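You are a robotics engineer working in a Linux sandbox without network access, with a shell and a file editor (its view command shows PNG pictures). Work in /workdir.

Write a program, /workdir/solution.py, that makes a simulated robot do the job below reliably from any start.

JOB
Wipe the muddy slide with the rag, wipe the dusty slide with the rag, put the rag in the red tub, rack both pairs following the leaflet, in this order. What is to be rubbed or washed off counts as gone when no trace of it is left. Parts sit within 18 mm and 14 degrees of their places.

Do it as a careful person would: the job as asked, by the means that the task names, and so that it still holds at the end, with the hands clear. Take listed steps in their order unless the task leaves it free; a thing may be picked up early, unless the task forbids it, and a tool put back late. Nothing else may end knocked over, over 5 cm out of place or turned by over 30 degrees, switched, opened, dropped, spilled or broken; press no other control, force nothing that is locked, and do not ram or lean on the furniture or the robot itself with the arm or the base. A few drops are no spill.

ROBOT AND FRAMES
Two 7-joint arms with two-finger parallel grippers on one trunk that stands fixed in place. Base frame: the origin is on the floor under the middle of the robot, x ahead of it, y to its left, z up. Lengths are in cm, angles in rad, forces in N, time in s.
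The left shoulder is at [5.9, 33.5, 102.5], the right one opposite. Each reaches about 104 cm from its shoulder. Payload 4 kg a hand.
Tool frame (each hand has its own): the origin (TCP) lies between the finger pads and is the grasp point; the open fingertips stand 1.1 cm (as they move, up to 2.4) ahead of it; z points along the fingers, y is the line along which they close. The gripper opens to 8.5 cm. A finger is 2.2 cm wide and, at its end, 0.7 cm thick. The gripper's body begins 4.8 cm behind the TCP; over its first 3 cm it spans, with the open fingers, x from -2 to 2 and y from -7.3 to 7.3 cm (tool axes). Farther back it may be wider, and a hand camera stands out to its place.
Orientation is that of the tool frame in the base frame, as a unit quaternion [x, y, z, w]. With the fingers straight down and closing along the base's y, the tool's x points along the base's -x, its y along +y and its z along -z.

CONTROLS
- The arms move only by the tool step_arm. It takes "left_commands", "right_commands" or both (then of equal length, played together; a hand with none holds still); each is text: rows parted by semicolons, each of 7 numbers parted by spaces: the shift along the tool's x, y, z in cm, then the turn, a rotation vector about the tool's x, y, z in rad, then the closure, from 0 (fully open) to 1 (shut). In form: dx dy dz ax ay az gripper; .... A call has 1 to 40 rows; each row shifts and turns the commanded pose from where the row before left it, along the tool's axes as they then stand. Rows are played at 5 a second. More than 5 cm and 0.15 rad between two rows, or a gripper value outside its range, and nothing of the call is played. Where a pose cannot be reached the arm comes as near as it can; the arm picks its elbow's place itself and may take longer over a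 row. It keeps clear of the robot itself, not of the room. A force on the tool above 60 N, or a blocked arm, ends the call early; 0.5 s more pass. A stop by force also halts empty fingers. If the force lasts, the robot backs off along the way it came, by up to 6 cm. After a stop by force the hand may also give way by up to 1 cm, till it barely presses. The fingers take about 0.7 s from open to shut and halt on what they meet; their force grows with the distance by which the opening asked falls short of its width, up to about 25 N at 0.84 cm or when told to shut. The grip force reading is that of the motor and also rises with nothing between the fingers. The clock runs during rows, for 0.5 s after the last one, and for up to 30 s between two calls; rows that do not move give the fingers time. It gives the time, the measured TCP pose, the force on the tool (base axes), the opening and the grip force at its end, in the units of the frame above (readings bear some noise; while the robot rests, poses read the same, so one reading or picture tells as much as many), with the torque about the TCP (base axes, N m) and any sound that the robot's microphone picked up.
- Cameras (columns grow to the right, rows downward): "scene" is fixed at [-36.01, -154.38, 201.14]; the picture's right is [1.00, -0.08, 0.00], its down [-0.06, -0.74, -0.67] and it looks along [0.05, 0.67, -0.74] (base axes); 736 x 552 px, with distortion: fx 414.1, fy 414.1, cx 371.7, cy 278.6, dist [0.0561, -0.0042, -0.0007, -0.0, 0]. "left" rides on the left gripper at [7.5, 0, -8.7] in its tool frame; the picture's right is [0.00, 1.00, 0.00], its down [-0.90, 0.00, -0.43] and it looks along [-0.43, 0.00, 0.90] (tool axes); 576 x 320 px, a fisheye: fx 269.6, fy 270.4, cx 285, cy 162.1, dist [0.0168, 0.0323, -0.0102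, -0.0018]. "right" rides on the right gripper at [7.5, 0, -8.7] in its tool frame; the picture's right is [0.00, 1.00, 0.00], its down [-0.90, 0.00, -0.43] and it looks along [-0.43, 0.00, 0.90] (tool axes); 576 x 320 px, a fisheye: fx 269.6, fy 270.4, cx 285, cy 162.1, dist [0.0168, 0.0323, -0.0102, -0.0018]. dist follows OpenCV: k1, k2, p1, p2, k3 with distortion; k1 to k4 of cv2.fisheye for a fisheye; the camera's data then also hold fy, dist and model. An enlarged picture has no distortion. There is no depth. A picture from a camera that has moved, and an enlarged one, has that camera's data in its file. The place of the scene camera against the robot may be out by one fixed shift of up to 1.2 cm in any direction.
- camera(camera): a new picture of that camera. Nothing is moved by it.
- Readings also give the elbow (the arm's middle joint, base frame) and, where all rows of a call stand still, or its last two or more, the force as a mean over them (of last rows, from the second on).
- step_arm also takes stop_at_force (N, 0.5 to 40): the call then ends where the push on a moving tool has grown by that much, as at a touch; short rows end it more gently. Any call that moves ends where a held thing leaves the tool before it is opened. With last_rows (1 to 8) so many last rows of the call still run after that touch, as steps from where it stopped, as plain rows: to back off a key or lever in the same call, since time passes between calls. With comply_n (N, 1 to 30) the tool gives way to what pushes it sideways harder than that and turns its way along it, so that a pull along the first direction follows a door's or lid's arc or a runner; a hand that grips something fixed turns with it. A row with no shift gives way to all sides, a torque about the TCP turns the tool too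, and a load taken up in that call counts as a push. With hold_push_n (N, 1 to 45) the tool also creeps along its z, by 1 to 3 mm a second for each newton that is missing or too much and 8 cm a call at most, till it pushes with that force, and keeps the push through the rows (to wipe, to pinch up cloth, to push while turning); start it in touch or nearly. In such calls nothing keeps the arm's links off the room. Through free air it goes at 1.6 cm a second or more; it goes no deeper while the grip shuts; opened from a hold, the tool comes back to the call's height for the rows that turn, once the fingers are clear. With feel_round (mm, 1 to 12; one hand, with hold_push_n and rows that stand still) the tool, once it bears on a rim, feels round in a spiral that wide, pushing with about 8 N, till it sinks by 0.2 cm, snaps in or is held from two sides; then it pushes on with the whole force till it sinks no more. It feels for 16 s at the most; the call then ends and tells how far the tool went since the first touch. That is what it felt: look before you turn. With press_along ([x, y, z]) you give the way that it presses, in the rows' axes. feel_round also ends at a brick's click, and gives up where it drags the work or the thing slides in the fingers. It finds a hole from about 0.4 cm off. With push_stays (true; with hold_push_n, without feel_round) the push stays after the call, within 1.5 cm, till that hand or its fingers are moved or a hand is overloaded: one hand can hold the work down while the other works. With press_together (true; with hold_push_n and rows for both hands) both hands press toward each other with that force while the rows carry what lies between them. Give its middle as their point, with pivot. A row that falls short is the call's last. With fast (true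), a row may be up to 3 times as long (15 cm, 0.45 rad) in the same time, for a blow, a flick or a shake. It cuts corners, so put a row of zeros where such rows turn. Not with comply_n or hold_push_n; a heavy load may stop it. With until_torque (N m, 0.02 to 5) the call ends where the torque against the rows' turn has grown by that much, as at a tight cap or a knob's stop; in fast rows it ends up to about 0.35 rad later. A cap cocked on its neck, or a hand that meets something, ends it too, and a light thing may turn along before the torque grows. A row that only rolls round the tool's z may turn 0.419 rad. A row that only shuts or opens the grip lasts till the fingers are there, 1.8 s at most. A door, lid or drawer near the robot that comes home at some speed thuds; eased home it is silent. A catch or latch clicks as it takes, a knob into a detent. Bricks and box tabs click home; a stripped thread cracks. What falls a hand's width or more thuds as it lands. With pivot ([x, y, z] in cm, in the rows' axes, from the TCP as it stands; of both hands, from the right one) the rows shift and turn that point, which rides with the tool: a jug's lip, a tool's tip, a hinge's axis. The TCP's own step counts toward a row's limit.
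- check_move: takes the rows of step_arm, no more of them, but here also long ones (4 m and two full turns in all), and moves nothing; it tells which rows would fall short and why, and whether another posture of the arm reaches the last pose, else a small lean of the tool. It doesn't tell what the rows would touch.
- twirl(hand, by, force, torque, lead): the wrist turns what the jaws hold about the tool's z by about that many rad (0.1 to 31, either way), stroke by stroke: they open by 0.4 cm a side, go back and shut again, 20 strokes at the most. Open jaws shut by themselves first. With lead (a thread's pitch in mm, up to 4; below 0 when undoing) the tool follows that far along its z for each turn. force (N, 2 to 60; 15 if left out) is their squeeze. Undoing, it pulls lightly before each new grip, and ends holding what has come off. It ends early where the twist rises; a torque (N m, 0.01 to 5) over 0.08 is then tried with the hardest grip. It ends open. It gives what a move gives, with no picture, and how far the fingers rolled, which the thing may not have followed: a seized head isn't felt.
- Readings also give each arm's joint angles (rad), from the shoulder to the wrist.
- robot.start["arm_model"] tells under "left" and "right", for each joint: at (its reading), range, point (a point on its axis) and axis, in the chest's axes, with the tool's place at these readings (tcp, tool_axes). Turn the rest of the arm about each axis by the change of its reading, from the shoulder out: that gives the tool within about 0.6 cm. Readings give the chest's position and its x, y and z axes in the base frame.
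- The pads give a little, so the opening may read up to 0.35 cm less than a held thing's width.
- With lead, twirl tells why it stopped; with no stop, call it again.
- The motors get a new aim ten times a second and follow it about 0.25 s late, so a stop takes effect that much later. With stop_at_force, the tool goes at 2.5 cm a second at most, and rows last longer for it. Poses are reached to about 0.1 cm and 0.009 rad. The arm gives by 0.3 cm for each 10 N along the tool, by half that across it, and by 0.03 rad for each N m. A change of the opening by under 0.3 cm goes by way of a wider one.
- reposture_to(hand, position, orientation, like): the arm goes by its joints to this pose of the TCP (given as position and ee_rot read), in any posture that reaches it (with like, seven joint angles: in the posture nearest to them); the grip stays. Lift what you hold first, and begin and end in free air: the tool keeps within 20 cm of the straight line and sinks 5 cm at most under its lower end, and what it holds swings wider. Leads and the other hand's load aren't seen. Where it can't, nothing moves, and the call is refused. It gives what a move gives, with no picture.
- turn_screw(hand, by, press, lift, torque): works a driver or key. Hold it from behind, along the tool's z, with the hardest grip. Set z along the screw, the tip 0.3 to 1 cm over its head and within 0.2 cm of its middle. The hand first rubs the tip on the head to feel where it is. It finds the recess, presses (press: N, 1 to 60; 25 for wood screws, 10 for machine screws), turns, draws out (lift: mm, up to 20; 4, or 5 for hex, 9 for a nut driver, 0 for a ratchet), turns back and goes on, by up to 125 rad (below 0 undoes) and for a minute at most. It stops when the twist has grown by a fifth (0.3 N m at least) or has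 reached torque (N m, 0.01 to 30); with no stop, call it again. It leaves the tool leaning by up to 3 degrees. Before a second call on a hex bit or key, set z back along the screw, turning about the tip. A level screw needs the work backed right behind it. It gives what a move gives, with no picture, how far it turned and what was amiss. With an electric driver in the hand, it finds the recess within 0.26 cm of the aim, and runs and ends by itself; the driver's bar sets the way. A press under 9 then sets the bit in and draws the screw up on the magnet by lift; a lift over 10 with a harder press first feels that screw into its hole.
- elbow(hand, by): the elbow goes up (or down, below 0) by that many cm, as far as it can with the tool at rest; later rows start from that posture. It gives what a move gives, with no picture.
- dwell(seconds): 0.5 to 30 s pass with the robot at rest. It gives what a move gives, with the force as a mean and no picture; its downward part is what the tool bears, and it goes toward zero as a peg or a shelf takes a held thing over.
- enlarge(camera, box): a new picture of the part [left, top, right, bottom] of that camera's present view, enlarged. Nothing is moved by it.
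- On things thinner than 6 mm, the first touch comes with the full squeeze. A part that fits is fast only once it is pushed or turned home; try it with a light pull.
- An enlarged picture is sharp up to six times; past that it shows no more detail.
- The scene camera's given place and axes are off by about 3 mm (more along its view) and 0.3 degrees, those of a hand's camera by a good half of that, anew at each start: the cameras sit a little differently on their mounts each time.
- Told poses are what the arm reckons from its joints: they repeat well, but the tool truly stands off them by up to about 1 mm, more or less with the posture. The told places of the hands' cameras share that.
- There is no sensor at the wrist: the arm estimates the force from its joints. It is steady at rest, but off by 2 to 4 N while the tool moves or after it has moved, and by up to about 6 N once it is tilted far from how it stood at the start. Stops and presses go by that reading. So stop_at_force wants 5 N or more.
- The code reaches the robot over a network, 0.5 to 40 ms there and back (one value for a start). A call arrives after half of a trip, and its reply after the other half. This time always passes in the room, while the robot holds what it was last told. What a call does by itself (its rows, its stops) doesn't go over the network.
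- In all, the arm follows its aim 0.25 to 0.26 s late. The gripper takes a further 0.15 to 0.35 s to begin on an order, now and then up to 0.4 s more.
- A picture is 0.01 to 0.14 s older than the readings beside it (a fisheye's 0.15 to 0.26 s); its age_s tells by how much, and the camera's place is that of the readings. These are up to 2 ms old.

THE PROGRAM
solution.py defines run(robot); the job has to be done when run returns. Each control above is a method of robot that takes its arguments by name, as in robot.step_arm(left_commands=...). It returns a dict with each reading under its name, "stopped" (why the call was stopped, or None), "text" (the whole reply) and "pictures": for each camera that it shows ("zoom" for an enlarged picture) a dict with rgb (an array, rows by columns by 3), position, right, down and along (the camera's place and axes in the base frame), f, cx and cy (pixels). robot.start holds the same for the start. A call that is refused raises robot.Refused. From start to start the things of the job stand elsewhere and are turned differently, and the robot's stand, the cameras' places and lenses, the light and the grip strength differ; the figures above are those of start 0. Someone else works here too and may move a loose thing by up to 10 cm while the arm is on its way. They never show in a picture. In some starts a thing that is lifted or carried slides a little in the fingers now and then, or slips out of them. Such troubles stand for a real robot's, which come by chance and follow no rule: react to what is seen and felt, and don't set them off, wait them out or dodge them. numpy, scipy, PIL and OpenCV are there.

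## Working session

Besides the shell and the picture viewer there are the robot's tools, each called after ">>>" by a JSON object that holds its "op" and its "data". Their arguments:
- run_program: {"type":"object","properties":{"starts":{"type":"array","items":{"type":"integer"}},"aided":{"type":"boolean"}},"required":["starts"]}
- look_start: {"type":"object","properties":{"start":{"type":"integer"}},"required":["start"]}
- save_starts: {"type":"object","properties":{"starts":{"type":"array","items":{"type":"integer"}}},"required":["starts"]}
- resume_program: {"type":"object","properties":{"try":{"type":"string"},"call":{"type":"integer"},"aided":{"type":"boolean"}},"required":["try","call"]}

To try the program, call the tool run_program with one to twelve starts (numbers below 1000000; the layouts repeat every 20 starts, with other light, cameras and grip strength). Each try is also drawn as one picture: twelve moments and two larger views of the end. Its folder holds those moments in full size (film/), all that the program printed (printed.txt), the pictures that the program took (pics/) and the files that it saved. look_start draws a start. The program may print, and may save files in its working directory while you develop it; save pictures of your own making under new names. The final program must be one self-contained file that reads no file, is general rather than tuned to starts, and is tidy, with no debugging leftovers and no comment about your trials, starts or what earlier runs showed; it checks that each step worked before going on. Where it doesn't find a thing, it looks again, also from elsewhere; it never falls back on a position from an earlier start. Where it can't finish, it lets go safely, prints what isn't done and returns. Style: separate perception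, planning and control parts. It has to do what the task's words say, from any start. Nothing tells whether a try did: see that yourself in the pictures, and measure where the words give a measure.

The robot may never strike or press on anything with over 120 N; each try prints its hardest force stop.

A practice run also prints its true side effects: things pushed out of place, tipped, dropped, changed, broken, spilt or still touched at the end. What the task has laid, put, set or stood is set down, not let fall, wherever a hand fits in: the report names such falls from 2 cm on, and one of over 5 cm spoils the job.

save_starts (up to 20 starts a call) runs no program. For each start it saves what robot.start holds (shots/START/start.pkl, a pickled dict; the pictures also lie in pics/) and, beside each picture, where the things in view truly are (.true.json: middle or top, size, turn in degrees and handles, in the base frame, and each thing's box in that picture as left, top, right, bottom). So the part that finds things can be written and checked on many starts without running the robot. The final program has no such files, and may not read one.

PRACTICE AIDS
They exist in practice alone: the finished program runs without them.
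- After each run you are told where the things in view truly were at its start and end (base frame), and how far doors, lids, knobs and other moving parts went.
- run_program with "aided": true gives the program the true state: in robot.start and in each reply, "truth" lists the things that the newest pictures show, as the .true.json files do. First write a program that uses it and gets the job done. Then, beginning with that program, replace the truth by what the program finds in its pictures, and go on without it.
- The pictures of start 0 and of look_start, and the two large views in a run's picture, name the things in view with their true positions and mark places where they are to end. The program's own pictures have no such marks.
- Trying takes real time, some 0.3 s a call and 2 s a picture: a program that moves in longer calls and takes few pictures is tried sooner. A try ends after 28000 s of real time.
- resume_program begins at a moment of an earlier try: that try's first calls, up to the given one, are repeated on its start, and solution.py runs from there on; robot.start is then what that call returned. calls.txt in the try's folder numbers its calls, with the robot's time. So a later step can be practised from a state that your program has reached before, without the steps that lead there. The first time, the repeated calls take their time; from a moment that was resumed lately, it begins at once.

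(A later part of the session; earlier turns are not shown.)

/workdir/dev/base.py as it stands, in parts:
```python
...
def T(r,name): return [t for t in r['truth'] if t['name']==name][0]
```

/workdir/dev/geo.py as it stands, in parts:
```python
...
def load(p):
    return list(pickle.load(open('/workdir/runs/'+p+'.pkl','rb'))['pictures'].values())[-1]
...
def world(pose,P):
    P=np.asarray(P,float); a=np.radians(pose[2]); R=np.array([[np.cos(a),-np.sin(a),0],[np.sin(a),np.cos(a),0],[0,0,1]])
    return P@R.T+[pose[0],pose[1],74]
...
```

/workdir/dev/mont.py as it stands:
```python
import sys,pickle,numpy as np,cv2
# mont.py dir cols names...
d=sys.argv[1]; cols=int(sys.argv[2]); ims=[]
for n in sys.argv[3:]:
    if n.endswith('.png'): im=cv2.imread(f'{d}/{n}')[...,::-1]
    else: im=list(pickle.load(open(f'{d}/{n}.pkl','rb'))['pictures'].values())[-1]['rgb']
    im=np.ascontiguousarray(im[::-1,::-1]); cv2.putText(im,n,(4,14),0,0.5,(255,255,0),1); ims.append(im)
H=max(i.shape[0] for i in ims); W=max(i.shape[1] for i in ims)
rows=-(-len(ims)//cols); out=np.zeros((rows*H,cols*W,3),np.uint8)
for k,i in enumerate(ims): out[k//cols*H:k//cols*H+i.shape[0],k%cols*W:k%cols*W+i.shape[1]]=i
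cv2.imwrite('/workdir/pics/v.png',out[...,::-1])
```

```bash
cd /workdir
cat > dev/t3.py <<'E'
import pickle,json,numpy as np,cv2
from geo import world
def fproj(c,P):
    d=np.asarray(P,float)-c['position']; x,y,z=d@c['right'],d@c['down'],d@c['along']; r=np.hypot(x,y); t=np.arctan2(r,z); k=c['dist']
    s=t*(1+k[0]*t**2+k[1]*t**4+k[2]*t**6+k[3]*t**8)/r
    return np.stack([c['cx']+c['f']*x*s,c['cy']+c['fy']*y*s],-1)
res={}
for i in range(20):
    s=pickle.load(open(f'../shots/{i}/start.pkl','rb')); th={t['name']:t for t in json.load(open(f'../shots/{i}/pics/000_scene.true.json'))['things']}
    ps=lambda n:(*th[n]['centre'][:2],th[n].get('yaw',0)); tub=np.array(th['tub']['top']); rk=(tub[0]-.5,tub[1]+30.5,0)
    S=dict(table=world(rk,[[x,y,0] for x in(-33,-32.5,-12) for y in range(-15,15,2)]),beige=world(rk,[[-25,y,0] for y in range(40,50)]),
      bed=world(ps('muddy slide'),[[-.3,y,2] for y in(-.5,0,.5,1)]),strap=world(ps('muddy slide'),[[1.6,y,5.5] for y in(-.5,0,.5,1)]),strap2=world(ps('muddy slide'),[[4.8,y,4.5] for y in(-.5,0,.5,1)]),
      mud=world(ps('muddy slide'),[[-4,y,2] for y in(-.5,0,.5)]),dust=world(ps('dusty slide'),[[-4.6,y,2] for y in(-.3,0,.3)]),
      clog=np.r_[world(ps('left small clog'),[[5.5,y,4] for y in(-.5,0,.5)]),world(ps('right small clog'),[[5.5,y,4] for y in(-.5,0,.5)])],
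      rag=world(ps('rag'),[[x,y,.5] for x in(-4,0,4) for y in(-3,0,3)]),tub=world((*tub[:2],0),[[x,y,.5] for x in(-2,0,2) for y in(-3,0,3)]),wood=world(rk,[[x,y,5] for x in(-8.3,-6.1) for y in range(-15,15,2)]),
      post=world(rk,[[-8.7,y,5.5] for y in(-17.7,-17.6,-17.8,17.6,17.7,17.8)]))
    for cam in('left','right'):
        c=s['pictures'][cam]; ref=None
        for n,P in S.items():
            uv=np.round(fproj(c,P)).astype(int); ok=(uv>3).all(1)&(uv<[540,316]).all(1)&(uv[:,0]>36)&((uv[:,1]<198)|(abs(uv[:,0]-285)<80))
            if ok.sum()<3: continue
            m=np.log(np.median(c['rgb'][uv[ok,1],uv[ok,0]],0)+8.)
            if n=='table': ref=m; res.setdefault('cast',[]).append([m[1],m[0]-m[1],m[2]-m[1]]); continue
            if ref is None: continue
            m=m-ref; res.setdefault(n,[]).append([m[1],m[0]-m[1],m[2]-m[1]])
for n,v in res.items(): print(n,len(v),*[np.round(np.percentile(np.array(v)[:,k],[0,10,50,90,100]),2) for k in range(3)])
E
cd dev; python t3.py; cd ..; python dev/mont.py runs 3 007_start0/r1 007_start7/l1 007_start12/l1 007_start19/l2 007_start15/l2 007_start4/r0
```

```text
cast 40 [4.77 4.88 4.99 5.12 5.18] [-0.08 -0.07 -0.01  0.02  0.07] [-0.08 -0.05 -0.    0.05  0.08]
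beige 26 [0.13 0.15 0.21 0.27 0.36] [0.06 0.07 0.08 0.09 0.09] [-0.19 -0.18 -0.17 -0.16 -0.15]
bed 40 [-0.74 -0.64 -0.58 -0.49 -0.44] [-0.1  -0.09 -0.08 -0.07 -0.06] [0.16 0.17 0.19 0.21 0.21]
strap 38 [-0.71 -0.65 -0.6  -0.55 -0.5 ] [-0.13 -0.12 -0.1  -0.08 -0.06] [0.18 0.2  0.2  0.22 0.23]
strap2 37 [-0.95 -0.91 -0.85 -0.78 -0.7 ] [-0.15 -0.14 -0.12 -0.1  -0.1 ] [0.2  0.22 0.25 0.27 0.29]
mud 40 [-0.35 -0.32 -0.27 -0.23 -0.21] [0.19 0.21 0.22 0.24 0.25] [-0.25 -0.24 -0.22 -0.19 -0.17]
dust 40 [-0.03  0.07  0.13  0.21  0.28] [0.02 0.02 0.04 0.05 0.06] [-0.07 -0.06 -0.05 -0.03 -0.01]
clog 40 [0.4  0.43 0.45 0.51 0.56] [-0.01  0.01  0.02  0.04  0.07] [-0.06 -0.04 -0.03 -0.02  0.01]
rag 35 [-0.04  0.02  0.14  0.22  0.27] [-0.11 -0.11 -0.09 -0.07 -0.05] [-0.28 -0.27 -0.26 -0.24 -0.23]
wood 38 [-1.11 -0.7  -0.18  0.    0.1 ] [0.28 0.3  0.33 0.42 0.52] [-0.94 -0.66 -0.49 -0.43 -0.35]
post 38 [-0.72 -0.68 -0.61 -0.5  -0.44] [0.32 0.33 0.36 0.39 0.42] [-0.34 -0.31 -0.25 -0.2  -0.18]
tub 21 [-0.62 -0.55 -0.52 -0.45 -0.44] [0.78 0.81 0.83 0.85 0.88] [-0.23 -0.22 -0.2  -0.18 -0.17]
```

View /workdir/pics/v.png

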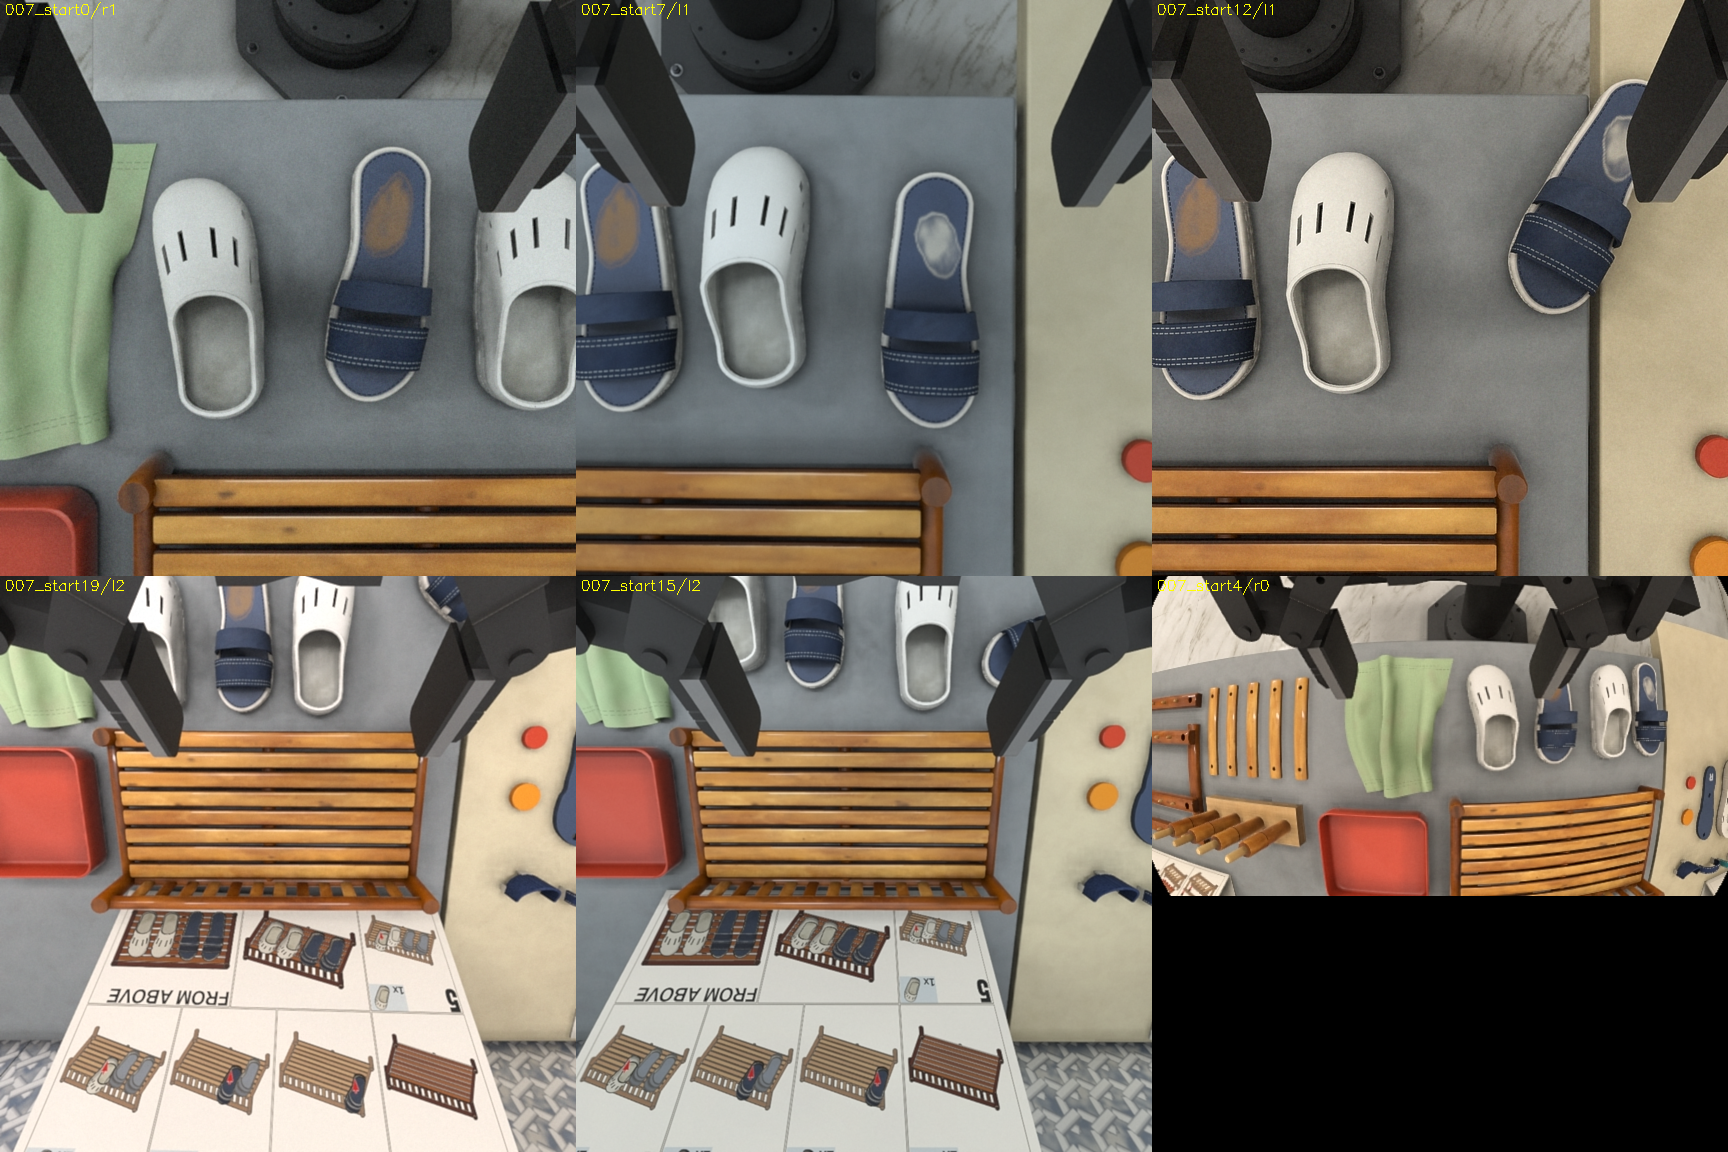

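```bash
cd /workdir; cat > dev/a_head.py <<'E'
"""Wipe two slides with a rag, put the rag in the tub and rack slides and clogs as the leaflet shows.

Lengths are in cm, angles in rad and forces in N; places are in the robot's base frame.
A thing's own frame has its origin under its middle and z up; a shoe's x runs from heel to toe.
"""
import itertools
from dataclasses import dataclass

import cv2
import numpy as np
from scipy import ndimage
from scipy.interpolate import PchipInterpolator
from scipy.spatial.transform import Rotation

TABLE_TOP = 74.0
DECK_HEIGHT = 5.0
FOOTBED_HEIGHT = 2.0
TUB_HEIGHT = 4.0
TUB_HALF = np.array([8.0, 8.5])
RAG_HANG = 15.0
FULL_OPENING = 8.5
UP = np.array([0.0, 0.0, 1.0])

# The leaflet's steps: kind of shoe, foot and its place on the stand, toes to the back rail.
LEAFLET = (
    ("slide", "left", (-1.15, 12.3)),
    ("slide", "right", (-1.15, 4.45)),
    ("clog", "left", (-1.1, -4.25)),
    ("clog", "right", (-1.1, -12.15)),
)


# ---------------------------------------------------------------------------------------------
# Geometry
# ---------------------------------------------------------------------------------------------

class Pose:
    """A rigid frame: position p and rotation matrix R."""

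    def __init__(self, p, R=None):
        self.p = np.array(p, float)
        self.R = np.eye(3) if R is None else np.array(R, float)

    def __matmul__(self, other):
        return Pose(self.apply(other.p), self.R @ other.R)

    def apply(self, points):
        return np.asarray(points, float) @ self.R.T + self.p

    def inverse(self):
        return Pose(-self.p @ self.R, self.R.T)

    def shifted(self, by):
        return Pose(self.p + by, self.R)

    def raised(self, by):
        return self.shifted(by * UP)

    def at_height(self, z):
        return self.raised(z - self.p[2])

    @property
    def yaw(self):
        return np.arctan2(self.R[1, 0], self.R[0, 0])

    @property
    def slope(self):
        return np.arccos(np.clip(self.R[2, 2], -1.0, 1.0))


def turn(rotation_vector):
    return Rotation.from_rotvec(rotation_vector).as_matrix()


def upright(x, y, z, yaw):
    return Pose([x, y, z], turn(yaw * UP))


def heading(angle):
    return np.array([np.cos(angle), np.sin(angle), 0.0])


def wrap(angle):
    return (angle + np.pi) % (2 * np.pi) - np.pi


def unit(vectors):
    return vectors / np.maximum(np.linalg.norm(vectors, axis=-1, keepdims=True), 1e-9)


def ramp(value, low, high):
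    return np.clip((value - low) / (high - low), 0.0, 1.0)


def lattice(xs, ys, zs):
    return np.stack(np.meshgrid(xs, ys, zs, indexing="ij"), -1).reshape(-1, 3).astype(float)


def separation(a, b):
    """Distance and angle between two poses."""
    return np.linalg.norm(a.p - b.p), Rotation.from_matrix(a.R.T @ b.R).magnitude()


def trace(corners, spacing):
    """Evenly spaced points of a polyline with its direction at each, as rows of six."""
    corners = np.asarray(corners, float)
    legs = np.diff(corners, axis=0)
    marks = np.r_[0.0, np.cumsum(np.linalg.norm(legs, axis=1))]
    along = np.arange(spacing / 2, marks[-1], spacing)
    leg = np.searchsorted(marks, along) - 1
    return np.c_[corners[leg] + unit(legs[leg]) * (along - marks[leg])[:, None], unit(legs[leg])]


# The hand camera in the tool frame; its axes are the picture's right, down and along.
CAMERA_MOUNT = Pose([7.5, 0.0, -8.75], unit(np.array([[0, 1, 0], [-0.9, 0, -0.43], [-0.43, 0, 0.9]])).T)


def fingertip_lead(opening):
    """How far the fingertips stand ahead of the TCP; they swing on 5.7 cm links."""
    return np.sqrt(5.7 ** 2 - (opening / 2 - 0.6) ** 2) - 3.25


def hand_parts(opening):
    """Point sets in the tool frame that outline the fingers, their links, the body and the camera."""
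    tip = fingertip_lead(opening)

    def finger(side, sections):
        return np.vstack([lattice(np.linspace(-half, half, 5), side * (opening / 2 + np.linspace(inner, outer, 4)),
                                  tip - back) for back, inner, outer, half in sections])

    pad = ((0.0, 0.0, 0.7, 1.1), (1.2, 0.0, 1.35, 1.1), (2.4, 0.0, 1.45, 1.1), (3.7, 0.0, 1.5, 1.1))
    link = ((3.8, 0.0, 1.8, 1.4), (4.4, 0.0, 2.7, 1.9), (5.8, -0.3, 3.2, 2.0), (8.0, -1.5, 3.4, 2.0))
    body = lattice(np.linspace(-5.5, 3.8, 8), np.linspace(-4.2, 4.2, 7), [-8.0, -12.0])
    camera = lattice(np.linspace(6.0, 10.0, 4), np.linspace(-3.0, 3.0, 5), [-7.8, -11.0])
    return [finger(side, part) for part in (pad, link) for side in (1, -1)] + [body, camera]


E
cat > dev/b_perception.py <<'E'
# ---------------------------------------------------------------------------------------------
# Perception: shapes of the things
# ---------------------------------------------------------------------------------------------

@dataclass(eq=False)
class Shape:
    """What a thing looks like, in its own frame."""

    kind: str
    cue: str                # the colour cue that it shows
    patches: np.ndarray     # points that have this colour
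    halo: np.ndarray        # points around it that do not
    channel: str            # the image in which its edges are sought
    edges: np.ndarray       # points and directions, the higher value on their left
    hull: np.ndarray        # points whose silhouette is an edge too
    surface: np.ndarray     # dense points on its top side
    foot: str = ""
    grips: tuple = ()       # places to hold it: x, y of the middle and width there


def sole_sides(stations):
    """The left and right border of a sole as one smooth function of x."""
    stations = np.array(stations, float)
    return PchipInterpolator(stations[:, 0], stations[:, 1:])


def sole_outline(sides, z, grow=0.0):
    """A sole's border at a height, anticlockwise and moved outward by `grow`."""
    xs = sides.x[0] + (sides.x[-1] - sides.x[0]) * (1 - np.cos(np.linspace(0, np.pi, 60))) / 2
    loop = np.vstack([np.c_[xs, sides(xs)[:, 1]], np.c_[xs, sides(xs)[:, 0]][::-1][1:]])
    border = trace(np.c_[loop, np.full(len(loop), z)], 0.4)
    border[:, :3] += grow * np.cross(border[:, 3:], UP)
    return border


def vault(sides, xs, base, tops, count, span=1.0):
    """Points on an arch that rises from both borders of a sole."""
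    across = np.sin(np.linspace(-1, 1, count) * np.pi / 2) * span
    left, right = sides(xs).T[:, :, None]
    y = (left + right) / 2 + (left - right) / 2 * across
    z = base + (np.broadcast_to(tops, len(xs))[:, None] - base) * (1 - np.abs(across) ** 2.8) ** (1 / 2.8)
    return np.stack(np.broadcast_arrays(np.asarray(xs)[:, None], y, z), -1).reshape(-1, 3)


def reverse(edges):
    return edges * [1, 1, 1, -1, -1, -1]


def grip_places(sides, xs):
    return tuple((x, float(np.mean(sides(x))), float(np.ptp(sides(x)))) for x in xs)


SLIDE_SIDES = sole_sides([
    (-8.55, 0.05, 0.05), (-8.45, 0.75, -0.65), (-8.1, 1.5, -1.4), (-7.5, 2.15, -2.05), (-6.6, 2.55, -2.45),
    (-4.5, 2.7, -2.35), (-2.1, 2.95, -2.15), (0.0, 3.03, -2.5), (3.0, 3.2, -3.05), (5.0, 2.95, -3.15),
    (6.4, 2.6, -2.95), (7.5, 1.85, -2.3), (8.2, 0.95, -1.5), (8.5, 0.25, -0.85), (8.58, -0.3, -0.3)])
CLOG_SIDES = sole_sides([
    (-8.05, 0.0, 0.0), (-7.95, 0.7, -0.7), (-7.6, 1.5, -1.45), (-7.0, 2.2, -2.1), (-6.0, 2.7, -2.55),
    (-4.0, 2.85, -2.45), (-2.0, 3.1, -2.4), (0.0, 3.2, -2.6), (2.0, 3.25, -2.95), (4.0, 3.15, -3.2),
    (5.5, 2.9, -3.15), (6.5, 2.3, -2.8), (7.3, 1.5, -2.15), (7.85, 0.4, -1.2), (8.0, -0.4, -0.4)])


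def left_slide():
    sides, bed = SLIDE_SIDES, FOOTBED_HEIGHT
    seam = sole_outline(sides, bed, -0.29)
    bare = (seam[:, 0] < 0.2) | (seam[:, 0] > 6.7)

    def straps(step, count, span):
        front = np.arange(3.5, 6.21, step)
        return np.vstack([vault(sides, np.arange(0.8, 2.61, step), bed, 5.6, count, span),
                          vault(sides, front, bed, np.interp(front, [3.5, 6.2], [5.0, 4.2]), count, span)])

    return Shape(
        kind="slide", foot="left", cue="navy", channel="light",
        patches=np.vstack([sole_outline(sides, bed, -0.8)[bare][::2, :3], straps(0.9, 5, 0.75)]),
        halo=sole_outline(sides, bed, 0.9)[::3, :3],
        edges=reverse(seam[bare]), hull=np.empty((0, 3)),
        surface=np.vstack([vault(sides, np.arange(-8.5, 8.55, 0.17), bed, bed, 61), straps(0.17, 61, 1.0)]),
        grips=grip_places(sides, (-2.2, -3.7, -5.4)))


def left_clog():
    sides = CLOG_SIDES
    crown = PchipInterpolator([-8.1, -4.5, -3.0, -1.8, 0.0, 2.3, 4.3, 6.0, 7.3, 8.1],
                              [3.4, 3.3, 3.8, 4.7, 5.1, 4.85, 4.35, 3.7, 2.9, 1.7])
    mouth = np.array([
        (-7.45, 0.0, 3.4), (-7.25, -0.96, 3.4), (-6.7, -1.73, 3.4), (-5.8, -2.08, 3.3), (-4.35, -2.03, 3.2),
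        (-2.87, -1.91, 3.5), (-1.68, -1.92, 4.2), (-0.92, -1.66, 4.6), (-0.27, -0.82, 5.0), (0.0, 0.36, 5.1),
        (-0.32, 1.6, 5.0), (-0.92, 2.4, 4.6), (-1.68, 2.68, 4.2), (-2.87, 2.58, 3.5), (-4.35, 2.36, 3.2),
        (-5.8, 2.18, 3.3), (-6.7, 1.82, 3.4), (-7.25, 1.05, 3.4), (-7.45, 0.0, 3.4)])
    vents = (((1.6, 2.28, 4.65), (3.45, 2.3, 4.1)), ((2.3, 1.0, 4.8), (4.25, 0.97, 4.3)),
             ((2.3, -0.84, 4.8), (4.22, -1.08, 4.3)), ((1.6, -1.95, 4.65), (3.48, -2.2, 4.15)))
    edges = [reverse(trace(mouth, 0.4))]
    for vent in map(np.array, vents):
        edges += [trace(vent + [0, 0.15, 0], 0.4), trace(vent[::-1] - [0, 0.15, 0], 0.4)]
    xs, front = np.arange(-8.0, 8.01, 0.17), np.array([0.6, 1.3, 2.6, 3.9, 4.8, 5.6, 6.4])
    surface = vault(sides, xs, 1.7, crown(xs), 61)
    collar = trace(mouth, 1.0)
    return Shape(
        kind="clog", foot="left", cue="white", channel="light",
        patches=vault(sides, front, 1.7, crown(front), 7, 0.7),
        halo=np.vstack([sole_outline(sides, 2.0, 1.1)[::3, :3], lattice([-4.5, -3, -1.5], [-0.8, 0.3, 1.4], 3.8)]),
        edges=np.vstack(edges),
        hull=np.vstack([surface[::7], sole_outline(sides, 0.4)[:, :3],
                        collar[:, :3] + 0.42 * np.cross(collar[:, 3:], UP)]),
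        surface=surface, grips=grip_places(sides, (-3.2, -1.8, -4.8)))


def mirrored(shape):
    flip = np.array([1.0, -1.0, 1.0])
    return Shape(shape.kind, shape.cue, shape.patches * flip, shape.halo * flip, shape.channel,
                 reverse(shape.edges * np.r_[flip, flip]), shape.hull * flip, shape.surface * flip,
                 "right", tuple((x, -y, width) for x, y, width in shape.grips))


def rectangle(half_x, half_y, z):
    return [(x * half_x, y * half_y, z) for x, y in ((-1, -1), (1, -1), (1, 1), (-1, 1), (-1, -1))]


def shoe_stand():
    deck, across = DECK_HEIGHT, np.arange(-18.6, 18.7, 0.2)
    borders = ([(-9.4, 16, deck), (-9.4, -16, deck)], [(-7, -18.5, 4.0), (6, -18.5, 4.0)],
               [(6, 18.5, 4.0), (-7, 18.5, 4.0)], [(9.45, -16, 9.1), (9.45, 16, 9.1)])
    return Shape(
        kind="stand", cue="wood", channel="wood",
        patches=np.vstack([lattice(np.linspace(-8.3, 7.1, 8), np.linspace(-16, 16, 9), deck),
                           lattice(8.7, np.linspace(-17, 17, 12), 9.5),
                           lattice(np.linspace(-8, 8, 9), [-17.7, 17.7], 4.5)]),
        halo=np.vstack([lattice(-11.5, np.linspace(-18, 18, 12), deck),
                        lattice(np.linspace(-9, 7, 10), [-20.2, 20.2], 4.0)]),
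        edges=np.vstack([trace(border, 0.7) for border in borders]), hull=np.empty((0, 3)),
        surface=np.vstack([lattice(np.arange(-9.4, 9.5, 0.2), across, deck),
                           lattice(np.arange(8.0, 9.7, 0.2), across, 10.0),
                           lattice(np.arange(-9.7, -7.7, 0.2), across[np.abs(across) > 16.7], 6.0)]))


def red_tub():
    corner = [np.r_[np.sign(heading(a)[:2]) * (TUB_HALF - 2.2), 0] + 2.2 * heading(a)
              for a in np.arange(0.01, 2 * np.pi + 0.1, np.pi / 16)]
    rim = np.array(corner) + TUB_HEIGHT * UP
    return Shape(
        kind="tub", cue="red", channel="red",
        patches=lattice(np.linspace(-6.3, 6.3, 7), np.linspace(-6.8, 6.8, 7), TUB_HEIGHT),
        halo=trace(rectangle(*(TUB_HALF + 2.0), 2.5), 2.0)[:, :3],
        edges=np.empty((0, 6)), hull=np.vstack([rim, rim * [0.96, 0.96, 0.1]]),
        surface=np.vstack([trace(rim * [scale, scale, 1], 0.15)[:, :3] for scale in (1.0, 0.98, 0.96)]))


SHOES = {(shape.kind, shape.foot): shape for left in (left_slide(), left_clog()) for shape in (left, mirrored(left))}
STAND = shoe_stand()
TUB = red_tub()


# ---------------------------------------------------------------------------------------------
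# Perception: pictures
# ---------------------------------------------------------------------------------------------

def log_colours(rgb):
    """Log brightness, and red and blue as log ratios to green."""
    logs = np.log(cv2.GaussianBlur(np.asarray(rgb, np.float32), (0, 0), 0.9) + 8.0)
    return logs[..., 1], logs[..., 0] - logs[..., 1], logs[..., 2] - logs[..., 1]


def colour_cast(picture):
    """A camera's cast, taken from the bluest large patch of near-grey: the table."""
    light, red, blue = (image[::3, ::3] for image in log_colours(picture["rgb"]))
    pixels = np.stack([red, blue], -1)[(light > 4.2) & (light < 5.45)]
    casts = lattice(np.arange(-0.14, 0.141, 0.02), np.arange(-0.14, 0.141, 0.02), 0)[:, :2]
    counts = np.array([(np.abs(pixels - cast).max(1) < 0.02).sum() for cast in casts])
    common = casts[counts >= 0.2 * counts.max()]
    cast = common[np.argmax(common[:, 1] - common[:, 0])]
    for _ in range(3):
        close = np.abs(pixels - cast).max(1) < 0.03
        cast = pixels[close].mean(0) if close.any() else np.zeros(2)
    return cast


class View:
    """A picture with its camera's geometry and its colour cues, each between 0 and 1."""

    def __init__(self, picture, cast, opening=None):
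        self.picture = picture
        self.camera = Pose(picture["position"], np.c_[picture["right"], picture["down"], picture["along"]])
        light, red, blue = log_colours(picture["rgb"])
        red, blue = red - np.float32(cast[0]), blue - np.float32(cast[1])
        clear = self._unhidden(light.shape, opening)
        grey = 1 - ramp(np.hypot(red - 0.015, blue + 0.025), 0.07, 0.12)
        greys = light[(grey > 0.5) & (clear > 0)]
        brightest = np.percentile(greys, 97) if greys.size else light.max()
        lit = ramp(light, 3.0, 3.3)
        self.images = {
            "clear": clear, "light": light, "warmth": red - blue,
            "navy": ramp(blue - red, 0.09, 0.18) * lit,
            "white": grey * ramp(light - brightest, -0.36, -0.18),
            "green": ramp(-2 * red - blue, 0.12, 0.24) * (1 - ramp(red, 0.06, 0.12)) * ramp(-blue, 0.06, 0.14) * lit,
            "red": ramp(red + 0.5 * blue, 0.35, 0.5),
            "wood": ramp(red, 0.12, 0.24) * (1 - ramp(red + 0.5 * blue, 0.4, 0.55)),
        }

    def _unhidden(self, size, opening):
        """1 where a hand camera's own fingers leave the view free."""
        clear = np.ones(size, np.float32)
        if opening is not None:
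            tool = self.camera @ CAMERA_MOUNT.inverse()
            for part in hand_parts(opening)[:4]:
                pixels = np.clip(self.project(tool.apply(part)), -2e4, 2e4).astype(np.int32)
                cv2.fillConvexPoly(clear, cv2.convexHull(pixels), 0.0)
        return cv2.erode(clear, np.ones((9, 9), np.uint8))

    def project(self, points):
        local = (np.asarray(points, float) - self.camera.p) @ self.camera.R
        flat = local[..., :2] / np.maximum(local[..., 2:], 0.05)
        picture = self.picture
        if "dist" in picture:
            k = picture["dist"]
            radius = np.maximum(np.linalg.norm(flat, axis=-1, keepdims=True), 1e-9)
            if picture["model"] == "fisheye":
                angle = np.arctan(radius)
                flat = flat * angle * np.polyval([k[3], k[2], k[1], k[0], 1], angle ** 2) / radius
            else:
                flat = flat * np.polyval([k[1], k[0], 1], np.minimum(radius, 1.5) ** 2)
        return flat * [picture["f"], picture.get("fy", picture["f"])] + [picture["cx"], picture["cy"]]

    def read(self, name, pixels):
        """An image's values at these pixels; 0 outside the picture."""
        return ndimage.map_coordinates(self.images[name], [pixels[..., 1], pixels[..., 0]], order=1)

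    def sample(self, name, points):
        return self.read(name, self.project(points))

    def pixels_per_cm(self, points):
        return self.picture["f"] / np.linalg.norm(points - self.camera.p, axis=-1)


# ---------------------------------------------------------------------------------------------
# Perception: finding rigid things
# ---------------------------------------------------------------------------------------------

@dataclass(eq=False)
class Sighting:
    shape: Shape
    pose: Pose
    match: float    # share of the edges in view that lie where the shape has them
    seen: float     # share of the edges that are in view


def colour_scores(view, shape, rotation, positions):
    """How well the colours fit the shape at each of the positions."""
    def mean_cue(points):
        pixels = view.project(positions[:, None] + points @ rotation.T)
        clear = view.read("clear", pixels)
        return (view.read(shape.cue, pixels) * clear).sum(1) / np.maximum(clear.sum(1), 0.6 * len(points))

    return mean_cue(shape.patches) - 0.8 * mean_cue(shape.halo)


def visible_edges(view, shape, pose):
    """The shape's edges together with its silhouette as this camera sees it."""
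    if not len(shape.hull):
        return shape.edges
    pixels = np.clip(view.project(pose.apply(shape.hull)), -2e4, 2e4).astype(np.float32)
    order = cv2.convexHull(pixels, clockwise=True, returnPoints=False).ravel()
    return np.vstack([shape.edges, trace(shape.hull[np.r_[order, order[0]]], 0.8)])


def edge_profiles(view, shape, pose, edges, reach):
    """The image's step across each edge, at offsets of up to `reach` from where the edge should be."""
    points = pose.apply(edges[:, :3])
    pixels = view.project(points)
    along = unit(view.project(pose.apply(edges[:, :3] + 0.05 * edges[:, 3:])) - pixels)
    leftward = along[:, ::-1] * [1, -1] * view.pixels_per_cm(points)[:, None]
    offsets = np.linspace(-reach, reach, 25)
    half = max(0.09, 1.2 / np.median(view.pixels_per_cm(points)))
    high, low = (pixels[:, None] + (offsets + s)[:, None] * leftward[:, None] for s in (half, -half))
    clear = (view.read("clear", high) > 0.99) & (view.read("clear", low) > 0.99)
    steps = (view.read(shape.channel, high) - view.read(shape.channel, low)) * clear
    return pixels, leftward, offsets, steps, clear[:, 12]


def nudged(pose, change):
    return Pose(pose.p + change[:3], turn(change[3:]) @ pose.R)


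RESTING = np.array([3.0, 3.0, 1e-3, 1e-4, 1e-4, 0.5])
LOOSE = np.array([2.0, 2.0, 1.5, 0.25, 0.25, 0.3])


def align(view, shape, pose, freedom=RESTING):
    """Draw a pose onto the picture's edges; `freedom` is its leeway in shift and turn along the base axes."""
    for reach in (1.0, 0.8, 0.6, 0.45, 0.3, 0.2, 0.15):
        edges = visible_edges(view, shape, pose)
        pixels, leftward, offsets, steps, _ = edge_profiles(view, shape, pose, edges, reach)
        best = np.argmax(steps * (1 - 0.5 * np.abs(offsets) / reach), axis=1)
        strength = ramp(steps[np.arange(len(best)), best], 0.04, 0.2)
        gauge = leftward / (leftward ** 2).sum(1, keepdims=True)
        slopes = np.stack([((view.project(nudged(pose, 1e-3 * axis).apply(edges[:, :3])) - pixels) * gauge).sum(1)
                           for axis in np.eye(6)], 1) / 1e-3
        change = np.zeros(6)
        for spread in (reach, reach / 2, reach / 3):
            weighted = slopes.T * strength / (1 + ((offsets[best] - slopes @ change) / spread) ** 2) ** 2
            change = np.linalg.solve(weighted @ slopes + np.diag((0.6 / freedom) ** 2), weighted @ offsets[best])
        pose = nudged(pose, change)
    _, _, offsets, steps, clear = edge_profiles(view, shape, pose, visible_edges(view, shape, pose), 0.3)
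    miss = np.abs(offsets[np.argmax(steps, axis=1)])
    hits = ramp(steps.max(1), 0.04, 0.14) * (1 - ramp(miss, 0.08, 0.28)) * clear
    colour = colour_scores(view, shape, pose.R, pose.p[None])[0]
    return Sighting(shape, pose, hits.sum() / max(clear.sum(), 15) * ramp(colour, 0.0, 0.25), clear.mean())


def likely_poses(view, shape, trials, count):
    """The best distinct poses by colour among `trials`, pairs of a rotation and its positions."""
    ranked = []
    for rotation, positions in trials:
        scores = colour_scores(view, shape, rotation, positions)
        ranked += [(scores[i], Pose(positions[i], rotation)) for i in np.argsort(-scores)[:40] if scores[i] > 0.15]
    chosen = []
    for _, pose in sorted(ranked, key=lambda entry: -entry[0]):
        if all(np.linalg.norm(pose.p - other.p) > 2.2 or np.trace(pose.R.T @ other.R) < 2.85 for other in chosen):
            chosen.append(pose)
        if len(chosen) == count:
            break
    return chosen


def find(view, shapes, centre, radius, support, yaws=np.radians(np.arange(0, 360, 10)), count=6):
    """Sightings of things of like shapes resting near a place, best first; `support` gives the height under points."""
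    span = np.arange(-radius, radius + 0.1, 0.9)
    positions = lattice(centre[0] + span, centre[1] + span, 0)
    positions = positions[np.linalg.norm(positions[:, :2] - centre[:2], axis=1) <= radius]
    positions[:, 2] = support(positions)
    shape, trials = shapes[0], []
    probes = shape.patches[::len(shape.patches) // 6]
    for yaw in yaws:
        rotation = turn(yaw * UP)
        coloured = view.sample(shape.cue, positions[:, None] + probes @ rotation.T).mean(1) > 0.35
        trials.append((rotation, positions[coloured]))
    found = [align(view, each, pose) for pose in likely_poses(view, shape, trials, count) for each in shapes]
    return sorted(found, key=lambda sighting: -sighting.match)


def on_table(points):
    return np.full(len(points), TABLE_TOP)


E
cat > dev/t4.py <<'E'
import pickle,json,time,glob,sys
exec(open('/workdir/dev/a_head.py').read()+open('/workdir/dev/b_perception.py').read())
NAMES={'muddy slide':('slide','left'),'dusty slide':('slide','right'),'left small clog':('clog','left'),'right small clog':('clog','right')}
def truth(i): return {t['name']:t for t in json.load(open(f'/workdir/shots/{i%20}/pics/000_scene.true.json'))['things']}
def draw(im,v,s,col=(255,0,0)):
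    e=visible_edges(v,s.shape,s.pose)
    for p in v.project(s.pose.apply(e[:,:3])): cv2.circle(im,(int(p[0]*16),int(p[1]*16)),20,col,-1,cv2.LINE_AA,4)
if __name__=='__main__':
  ims=[]
  files=[(5,f'006_start5/{n}') for n in('m0','m1','m2','m3','n1')]+[(5,'004_start5/rclog_side')]+[(i,f'007_start{i}/{n}') for i in(0,4,7,12,15,19) for n in('r1','l1','l2')]
  for i,f in files:
    s=pickle.load(open(f'/workdir/shots/{i}/start.pkl','rb')); th=truth(i)
    cam='left' if '/l' in f else 'right'
    pic=list(pickle.load(open(f'/workdir/runs/{f}.pkl','rb'))['pictures'].values())[0]
    v=View(pic,colour_cast(s['pictures'][cam]),8.5); im=(pic['rgb']*(0.6+0.4*v.images['clear'][...,None])).astype(np.uint8); im[...,0][v.images['clear']==0]+=60
    out=f
    for n,(k,ft) in NAMES.items():
        c=np.array(th[n]['centre'])
        if v.sample('clear',c[None])[0]<.5 or 'l2' in f: continue
        t=time.time(); r=find(v,[SHOES[k,'left'],SHOES[k,'right']],c,7,on_table); t=time.time()-t
        if not r: out+=f' | {n} none'; continue
        b=r[0]; o=max([x.match for x in r if x.shape is not b.shape]+[0]); w=max([x.match for x in r if separation(x.pose,b.pose)[0]>1.5 or separation(x.pose,b.pose)[1]>.3]+[0])
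        out+=f' | {n[:5]} {"OK" if b.shape.foot==ft else "WRONG"} {np.round(b.pose.p[:2]-c[:2],1)} {np.degrees(wrap(b.pose.yaw-np.radians(th[n]["yaw"]))):.0f} m{b.match:.2f}/{o:.2f}/{w:.2f} s{b.seen:.1f}'
        draw(im,v,b)
    if 'l2' in f:
        tub=np.array(th['tub']['top']); c=tub+[-.5,30.5,0]; t=time.time()
        b=find(v,[STAND],c,10,on_table,np.radians([-10,0,10]),2)[0]; draw(im,v,b); out+=f' stand {np.round(b.pose.p-c,2)} {np.degrees(b.pose.yaw):.1f} {b.match:.2f} {b.seen:.2f}'
        b=find(v,[TUB],tub,10,on_table,np.radians([-10,0,10]),2)[0]; draw(im,v,b,(0,255,0)); out+=f' tub {np.round(b.pose.p-tub,2)} {b.match:.2f} {b.seen:.2f}'
    print(out); ims.append(im[:576,:576] if im.shape[0]==576 else cv2.resize(im,(576,576)))
  ims=[ims[k] for k in (1,2,3,5,15,17)]
  cv2.imwrite('/workdir/pics/v.png',np.vstack([np.hstack(ims[:3]),np.hstack(ims[3:])])[...,::-1])
E
time python dev/t4.py
```

```text
006_start5/m0 | muddy OK [-0.1 -0.1] 1 m0.98/0.83/0.83 s0.4 | right OK [-0.1 -0.3] -0 m0.77/0.56/0.21 s1.0
006_start5/m1 | muddy OK [0.1 0.1] -0 m0.99/0.70/0.53 s0.9 | right OK [-0.1  0.1] 1 m0.70/0.53/0.32 s1.0
006_start5/m2 | muddy OK [0.1 0.3] 1 m1.00/0.85/0.76 s0.4 | right WRONG [-0.   0.3] 1 m0.76/0.75/0.33 s1.0
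006_start5/m3 | muddy OK [0.1 0.3] 0 m0.82/0.59/0.59 s0.6 | right OK [-0.   0.2] -0 m0.89/0.60/0.44 s1.0
006_start5/n1 | muddy OK [0.1 0.1] -0 m1.00/0.67/0.46 s1.0 | left  OK [-0.1  0.7] 6 m0.68/0.64/0.26 s0.7 | right OK [-0.1  0.1] 2 m0.67/0.51/0.56 s0.7
004_start5/rclog_side | muddy OK [-0.1  0.1] -0 m1.00/0.70/0.50 s1.0 | dusty OK [-0.2  0.4] -0 m0.97/0.76/0.47 s1.0 | left  WRONG [-0.2  0.2] -2 m0.59/0.58/0.27 s1.0 | right OK [-0.3  0. ] 0 m0.63/0.47/0.29 s1.0
007_start0/r1 | muddy OK [0.3 0.1] 0 m0.99/0.67/0.60 s1.0 | left  WRONG [0.2 0.1] -0 m0.81/0.70/0.43 s0.7 | right OK [0.2 0. ] 0 m0.85/0.65/0.32 s1.0
007_start0/l1 | muddy OK [0.  0.1] -1 m0.95/0.70/0.68 s0.6 | dusty OK [0.1 0.2] 0 m0.99/0.67/0.59 s1.0 | left  OK [-0.1  0.2] -0 m0.82/0.50/0.22 s1.0
007_start0/l2 stand [ 0.24  0.15 -0.4 ] 1.5 0.42 0.88 tub [ 0.19  0.1  -0.4 ] 0.78 0.59
007_start4/r1 | muddy OK [ 0.3 -0.3] -0 m0.77/0.54/0.50 s1.0 | left  OK [ 1.8 -0.3] 2 m0.31/0.21/0.22 s0.5 | right OK [-0.  -0.1] 0 m0.93/0.63/0.30 s1.0
007_start4/l1 | muddy OK [-0.2  0.3] -1 m0.94/0.89/0.60 s0.4 | dusty OK [-0.1  0.2] 1 m0.97/0.61/0.57 s1.0 | left  OK [-0.3  0.2] -1 m0.85/0.52/0.26 s1.0
007_start4/l2 stand [ 0.22  0.2  -0.4 ] -0.3 0.64 0.89 tub [-0.2   0.28 -0.4 ] 0.87 0.59
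007_start7/r1 | muddy OK [ 0.1 -0. ] 0 m0.99/0.69/0.45 s1.0 | left  OK [-6.1  3.2] 132 m0.34/0.31/0.34 s0.2 | right OK [-0.1 -0.1] 0 m0.86/0.65/0.25 s1.0
007_start7/l1 | muddy OK [-0.   0.1] -0 m0.93/0.61/0.57 s0.7 | dusty OK [0.2 0.1] 0 m0.98/0.63/0.62 s1.0 | left  OK [-0.2  0.1] -1 m0.81/0.50/0.28 s1.0
007_start7/l2 stand [ 0.41  0.04 -0.4 ] 0.2 0.64 0.89 tub [-0.16  0.07 -0.4 ] 0.81 0.59
007_start12/r1 | muddy OK [-0.  0.] -0 m0.99/0.68/0.60 s1.0 | left  WRONG [-0.1 -0.1] -1 m0.81/0.70/0.47 s0.8 | right OK [-0.2  0. ] -0 m0.88/0.62/0.30 s1.0
007_start12/l1 | muddy OK [-0.1  0.1] -1 m0.94/0.70/0.49 s0.6 | dusty OK [-0.   0.3] 0 m0.96/0.65/0.55 s0.6 | left  OK [-0.2  0.2] -1 m0.82/0.48/0.34 s1.0
007_start12/l2 stand [ 0.31  0.2  -0.4 ] -0.2 0.70 0.89 tub [-0.21  0.24 -0.4 ] 0.78 0.62
007_start15/r1 | muddy OK [0.1 0. ] -0 m0.86/0.61/0.53 s1.0 | left  WRONG [-6.9  2. ] 145 m0.28/0.23/0.26 s0.2 | right OK [-0.1  0.1] 0 m0.91/0.61/0.27 s1.0
007_start15/l1 | muddy OK [0.1 0.1] -0 m0.97/0.78/0.51 s0.5 | dusty OK [0.  0.1] 0 m0.97/0.61/0.56 s1.0 | left  OK [-0.1  0.1] -1 m0.85/0.53/0.29 s1.0
007_start15/l2 stand [ 0.46  0.11 -0.4 ] 0.4 0.65 0.88 tub [ 0.08  0.06 -0.4 ] 0.80 0.59
007_start19/r1 | muddy OK [ 0. -0.] -0 m0.95/0.63/0.60 s1.0 | left  WRONG [-0.2 -0.2] -2 m0.76/0.73/0.43 s0.9 | right OK [-0.1  0. ] 1 m0.90/0.62/0.28 s1.0
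007_start19/l1 | muddy OK [0.1 0.1] -1 m0.95/0.49/0.50 s0.7 | dusty OK [0.  0.1] 0 m0.97/0.67/0.57 s1.0 | left  OK [-0.1  0.1] -0 m0.75/0.52/0.28 s1.0
007_start19/l2 stand [ 0.44  0.12 -0.4 ] -0.0 0.69 0.88 tub [ 0.02  0.12 -0.4 ] 0.86 0.59
real	0m17.732s
user	0m17.333s
sys	0m0.218s
```

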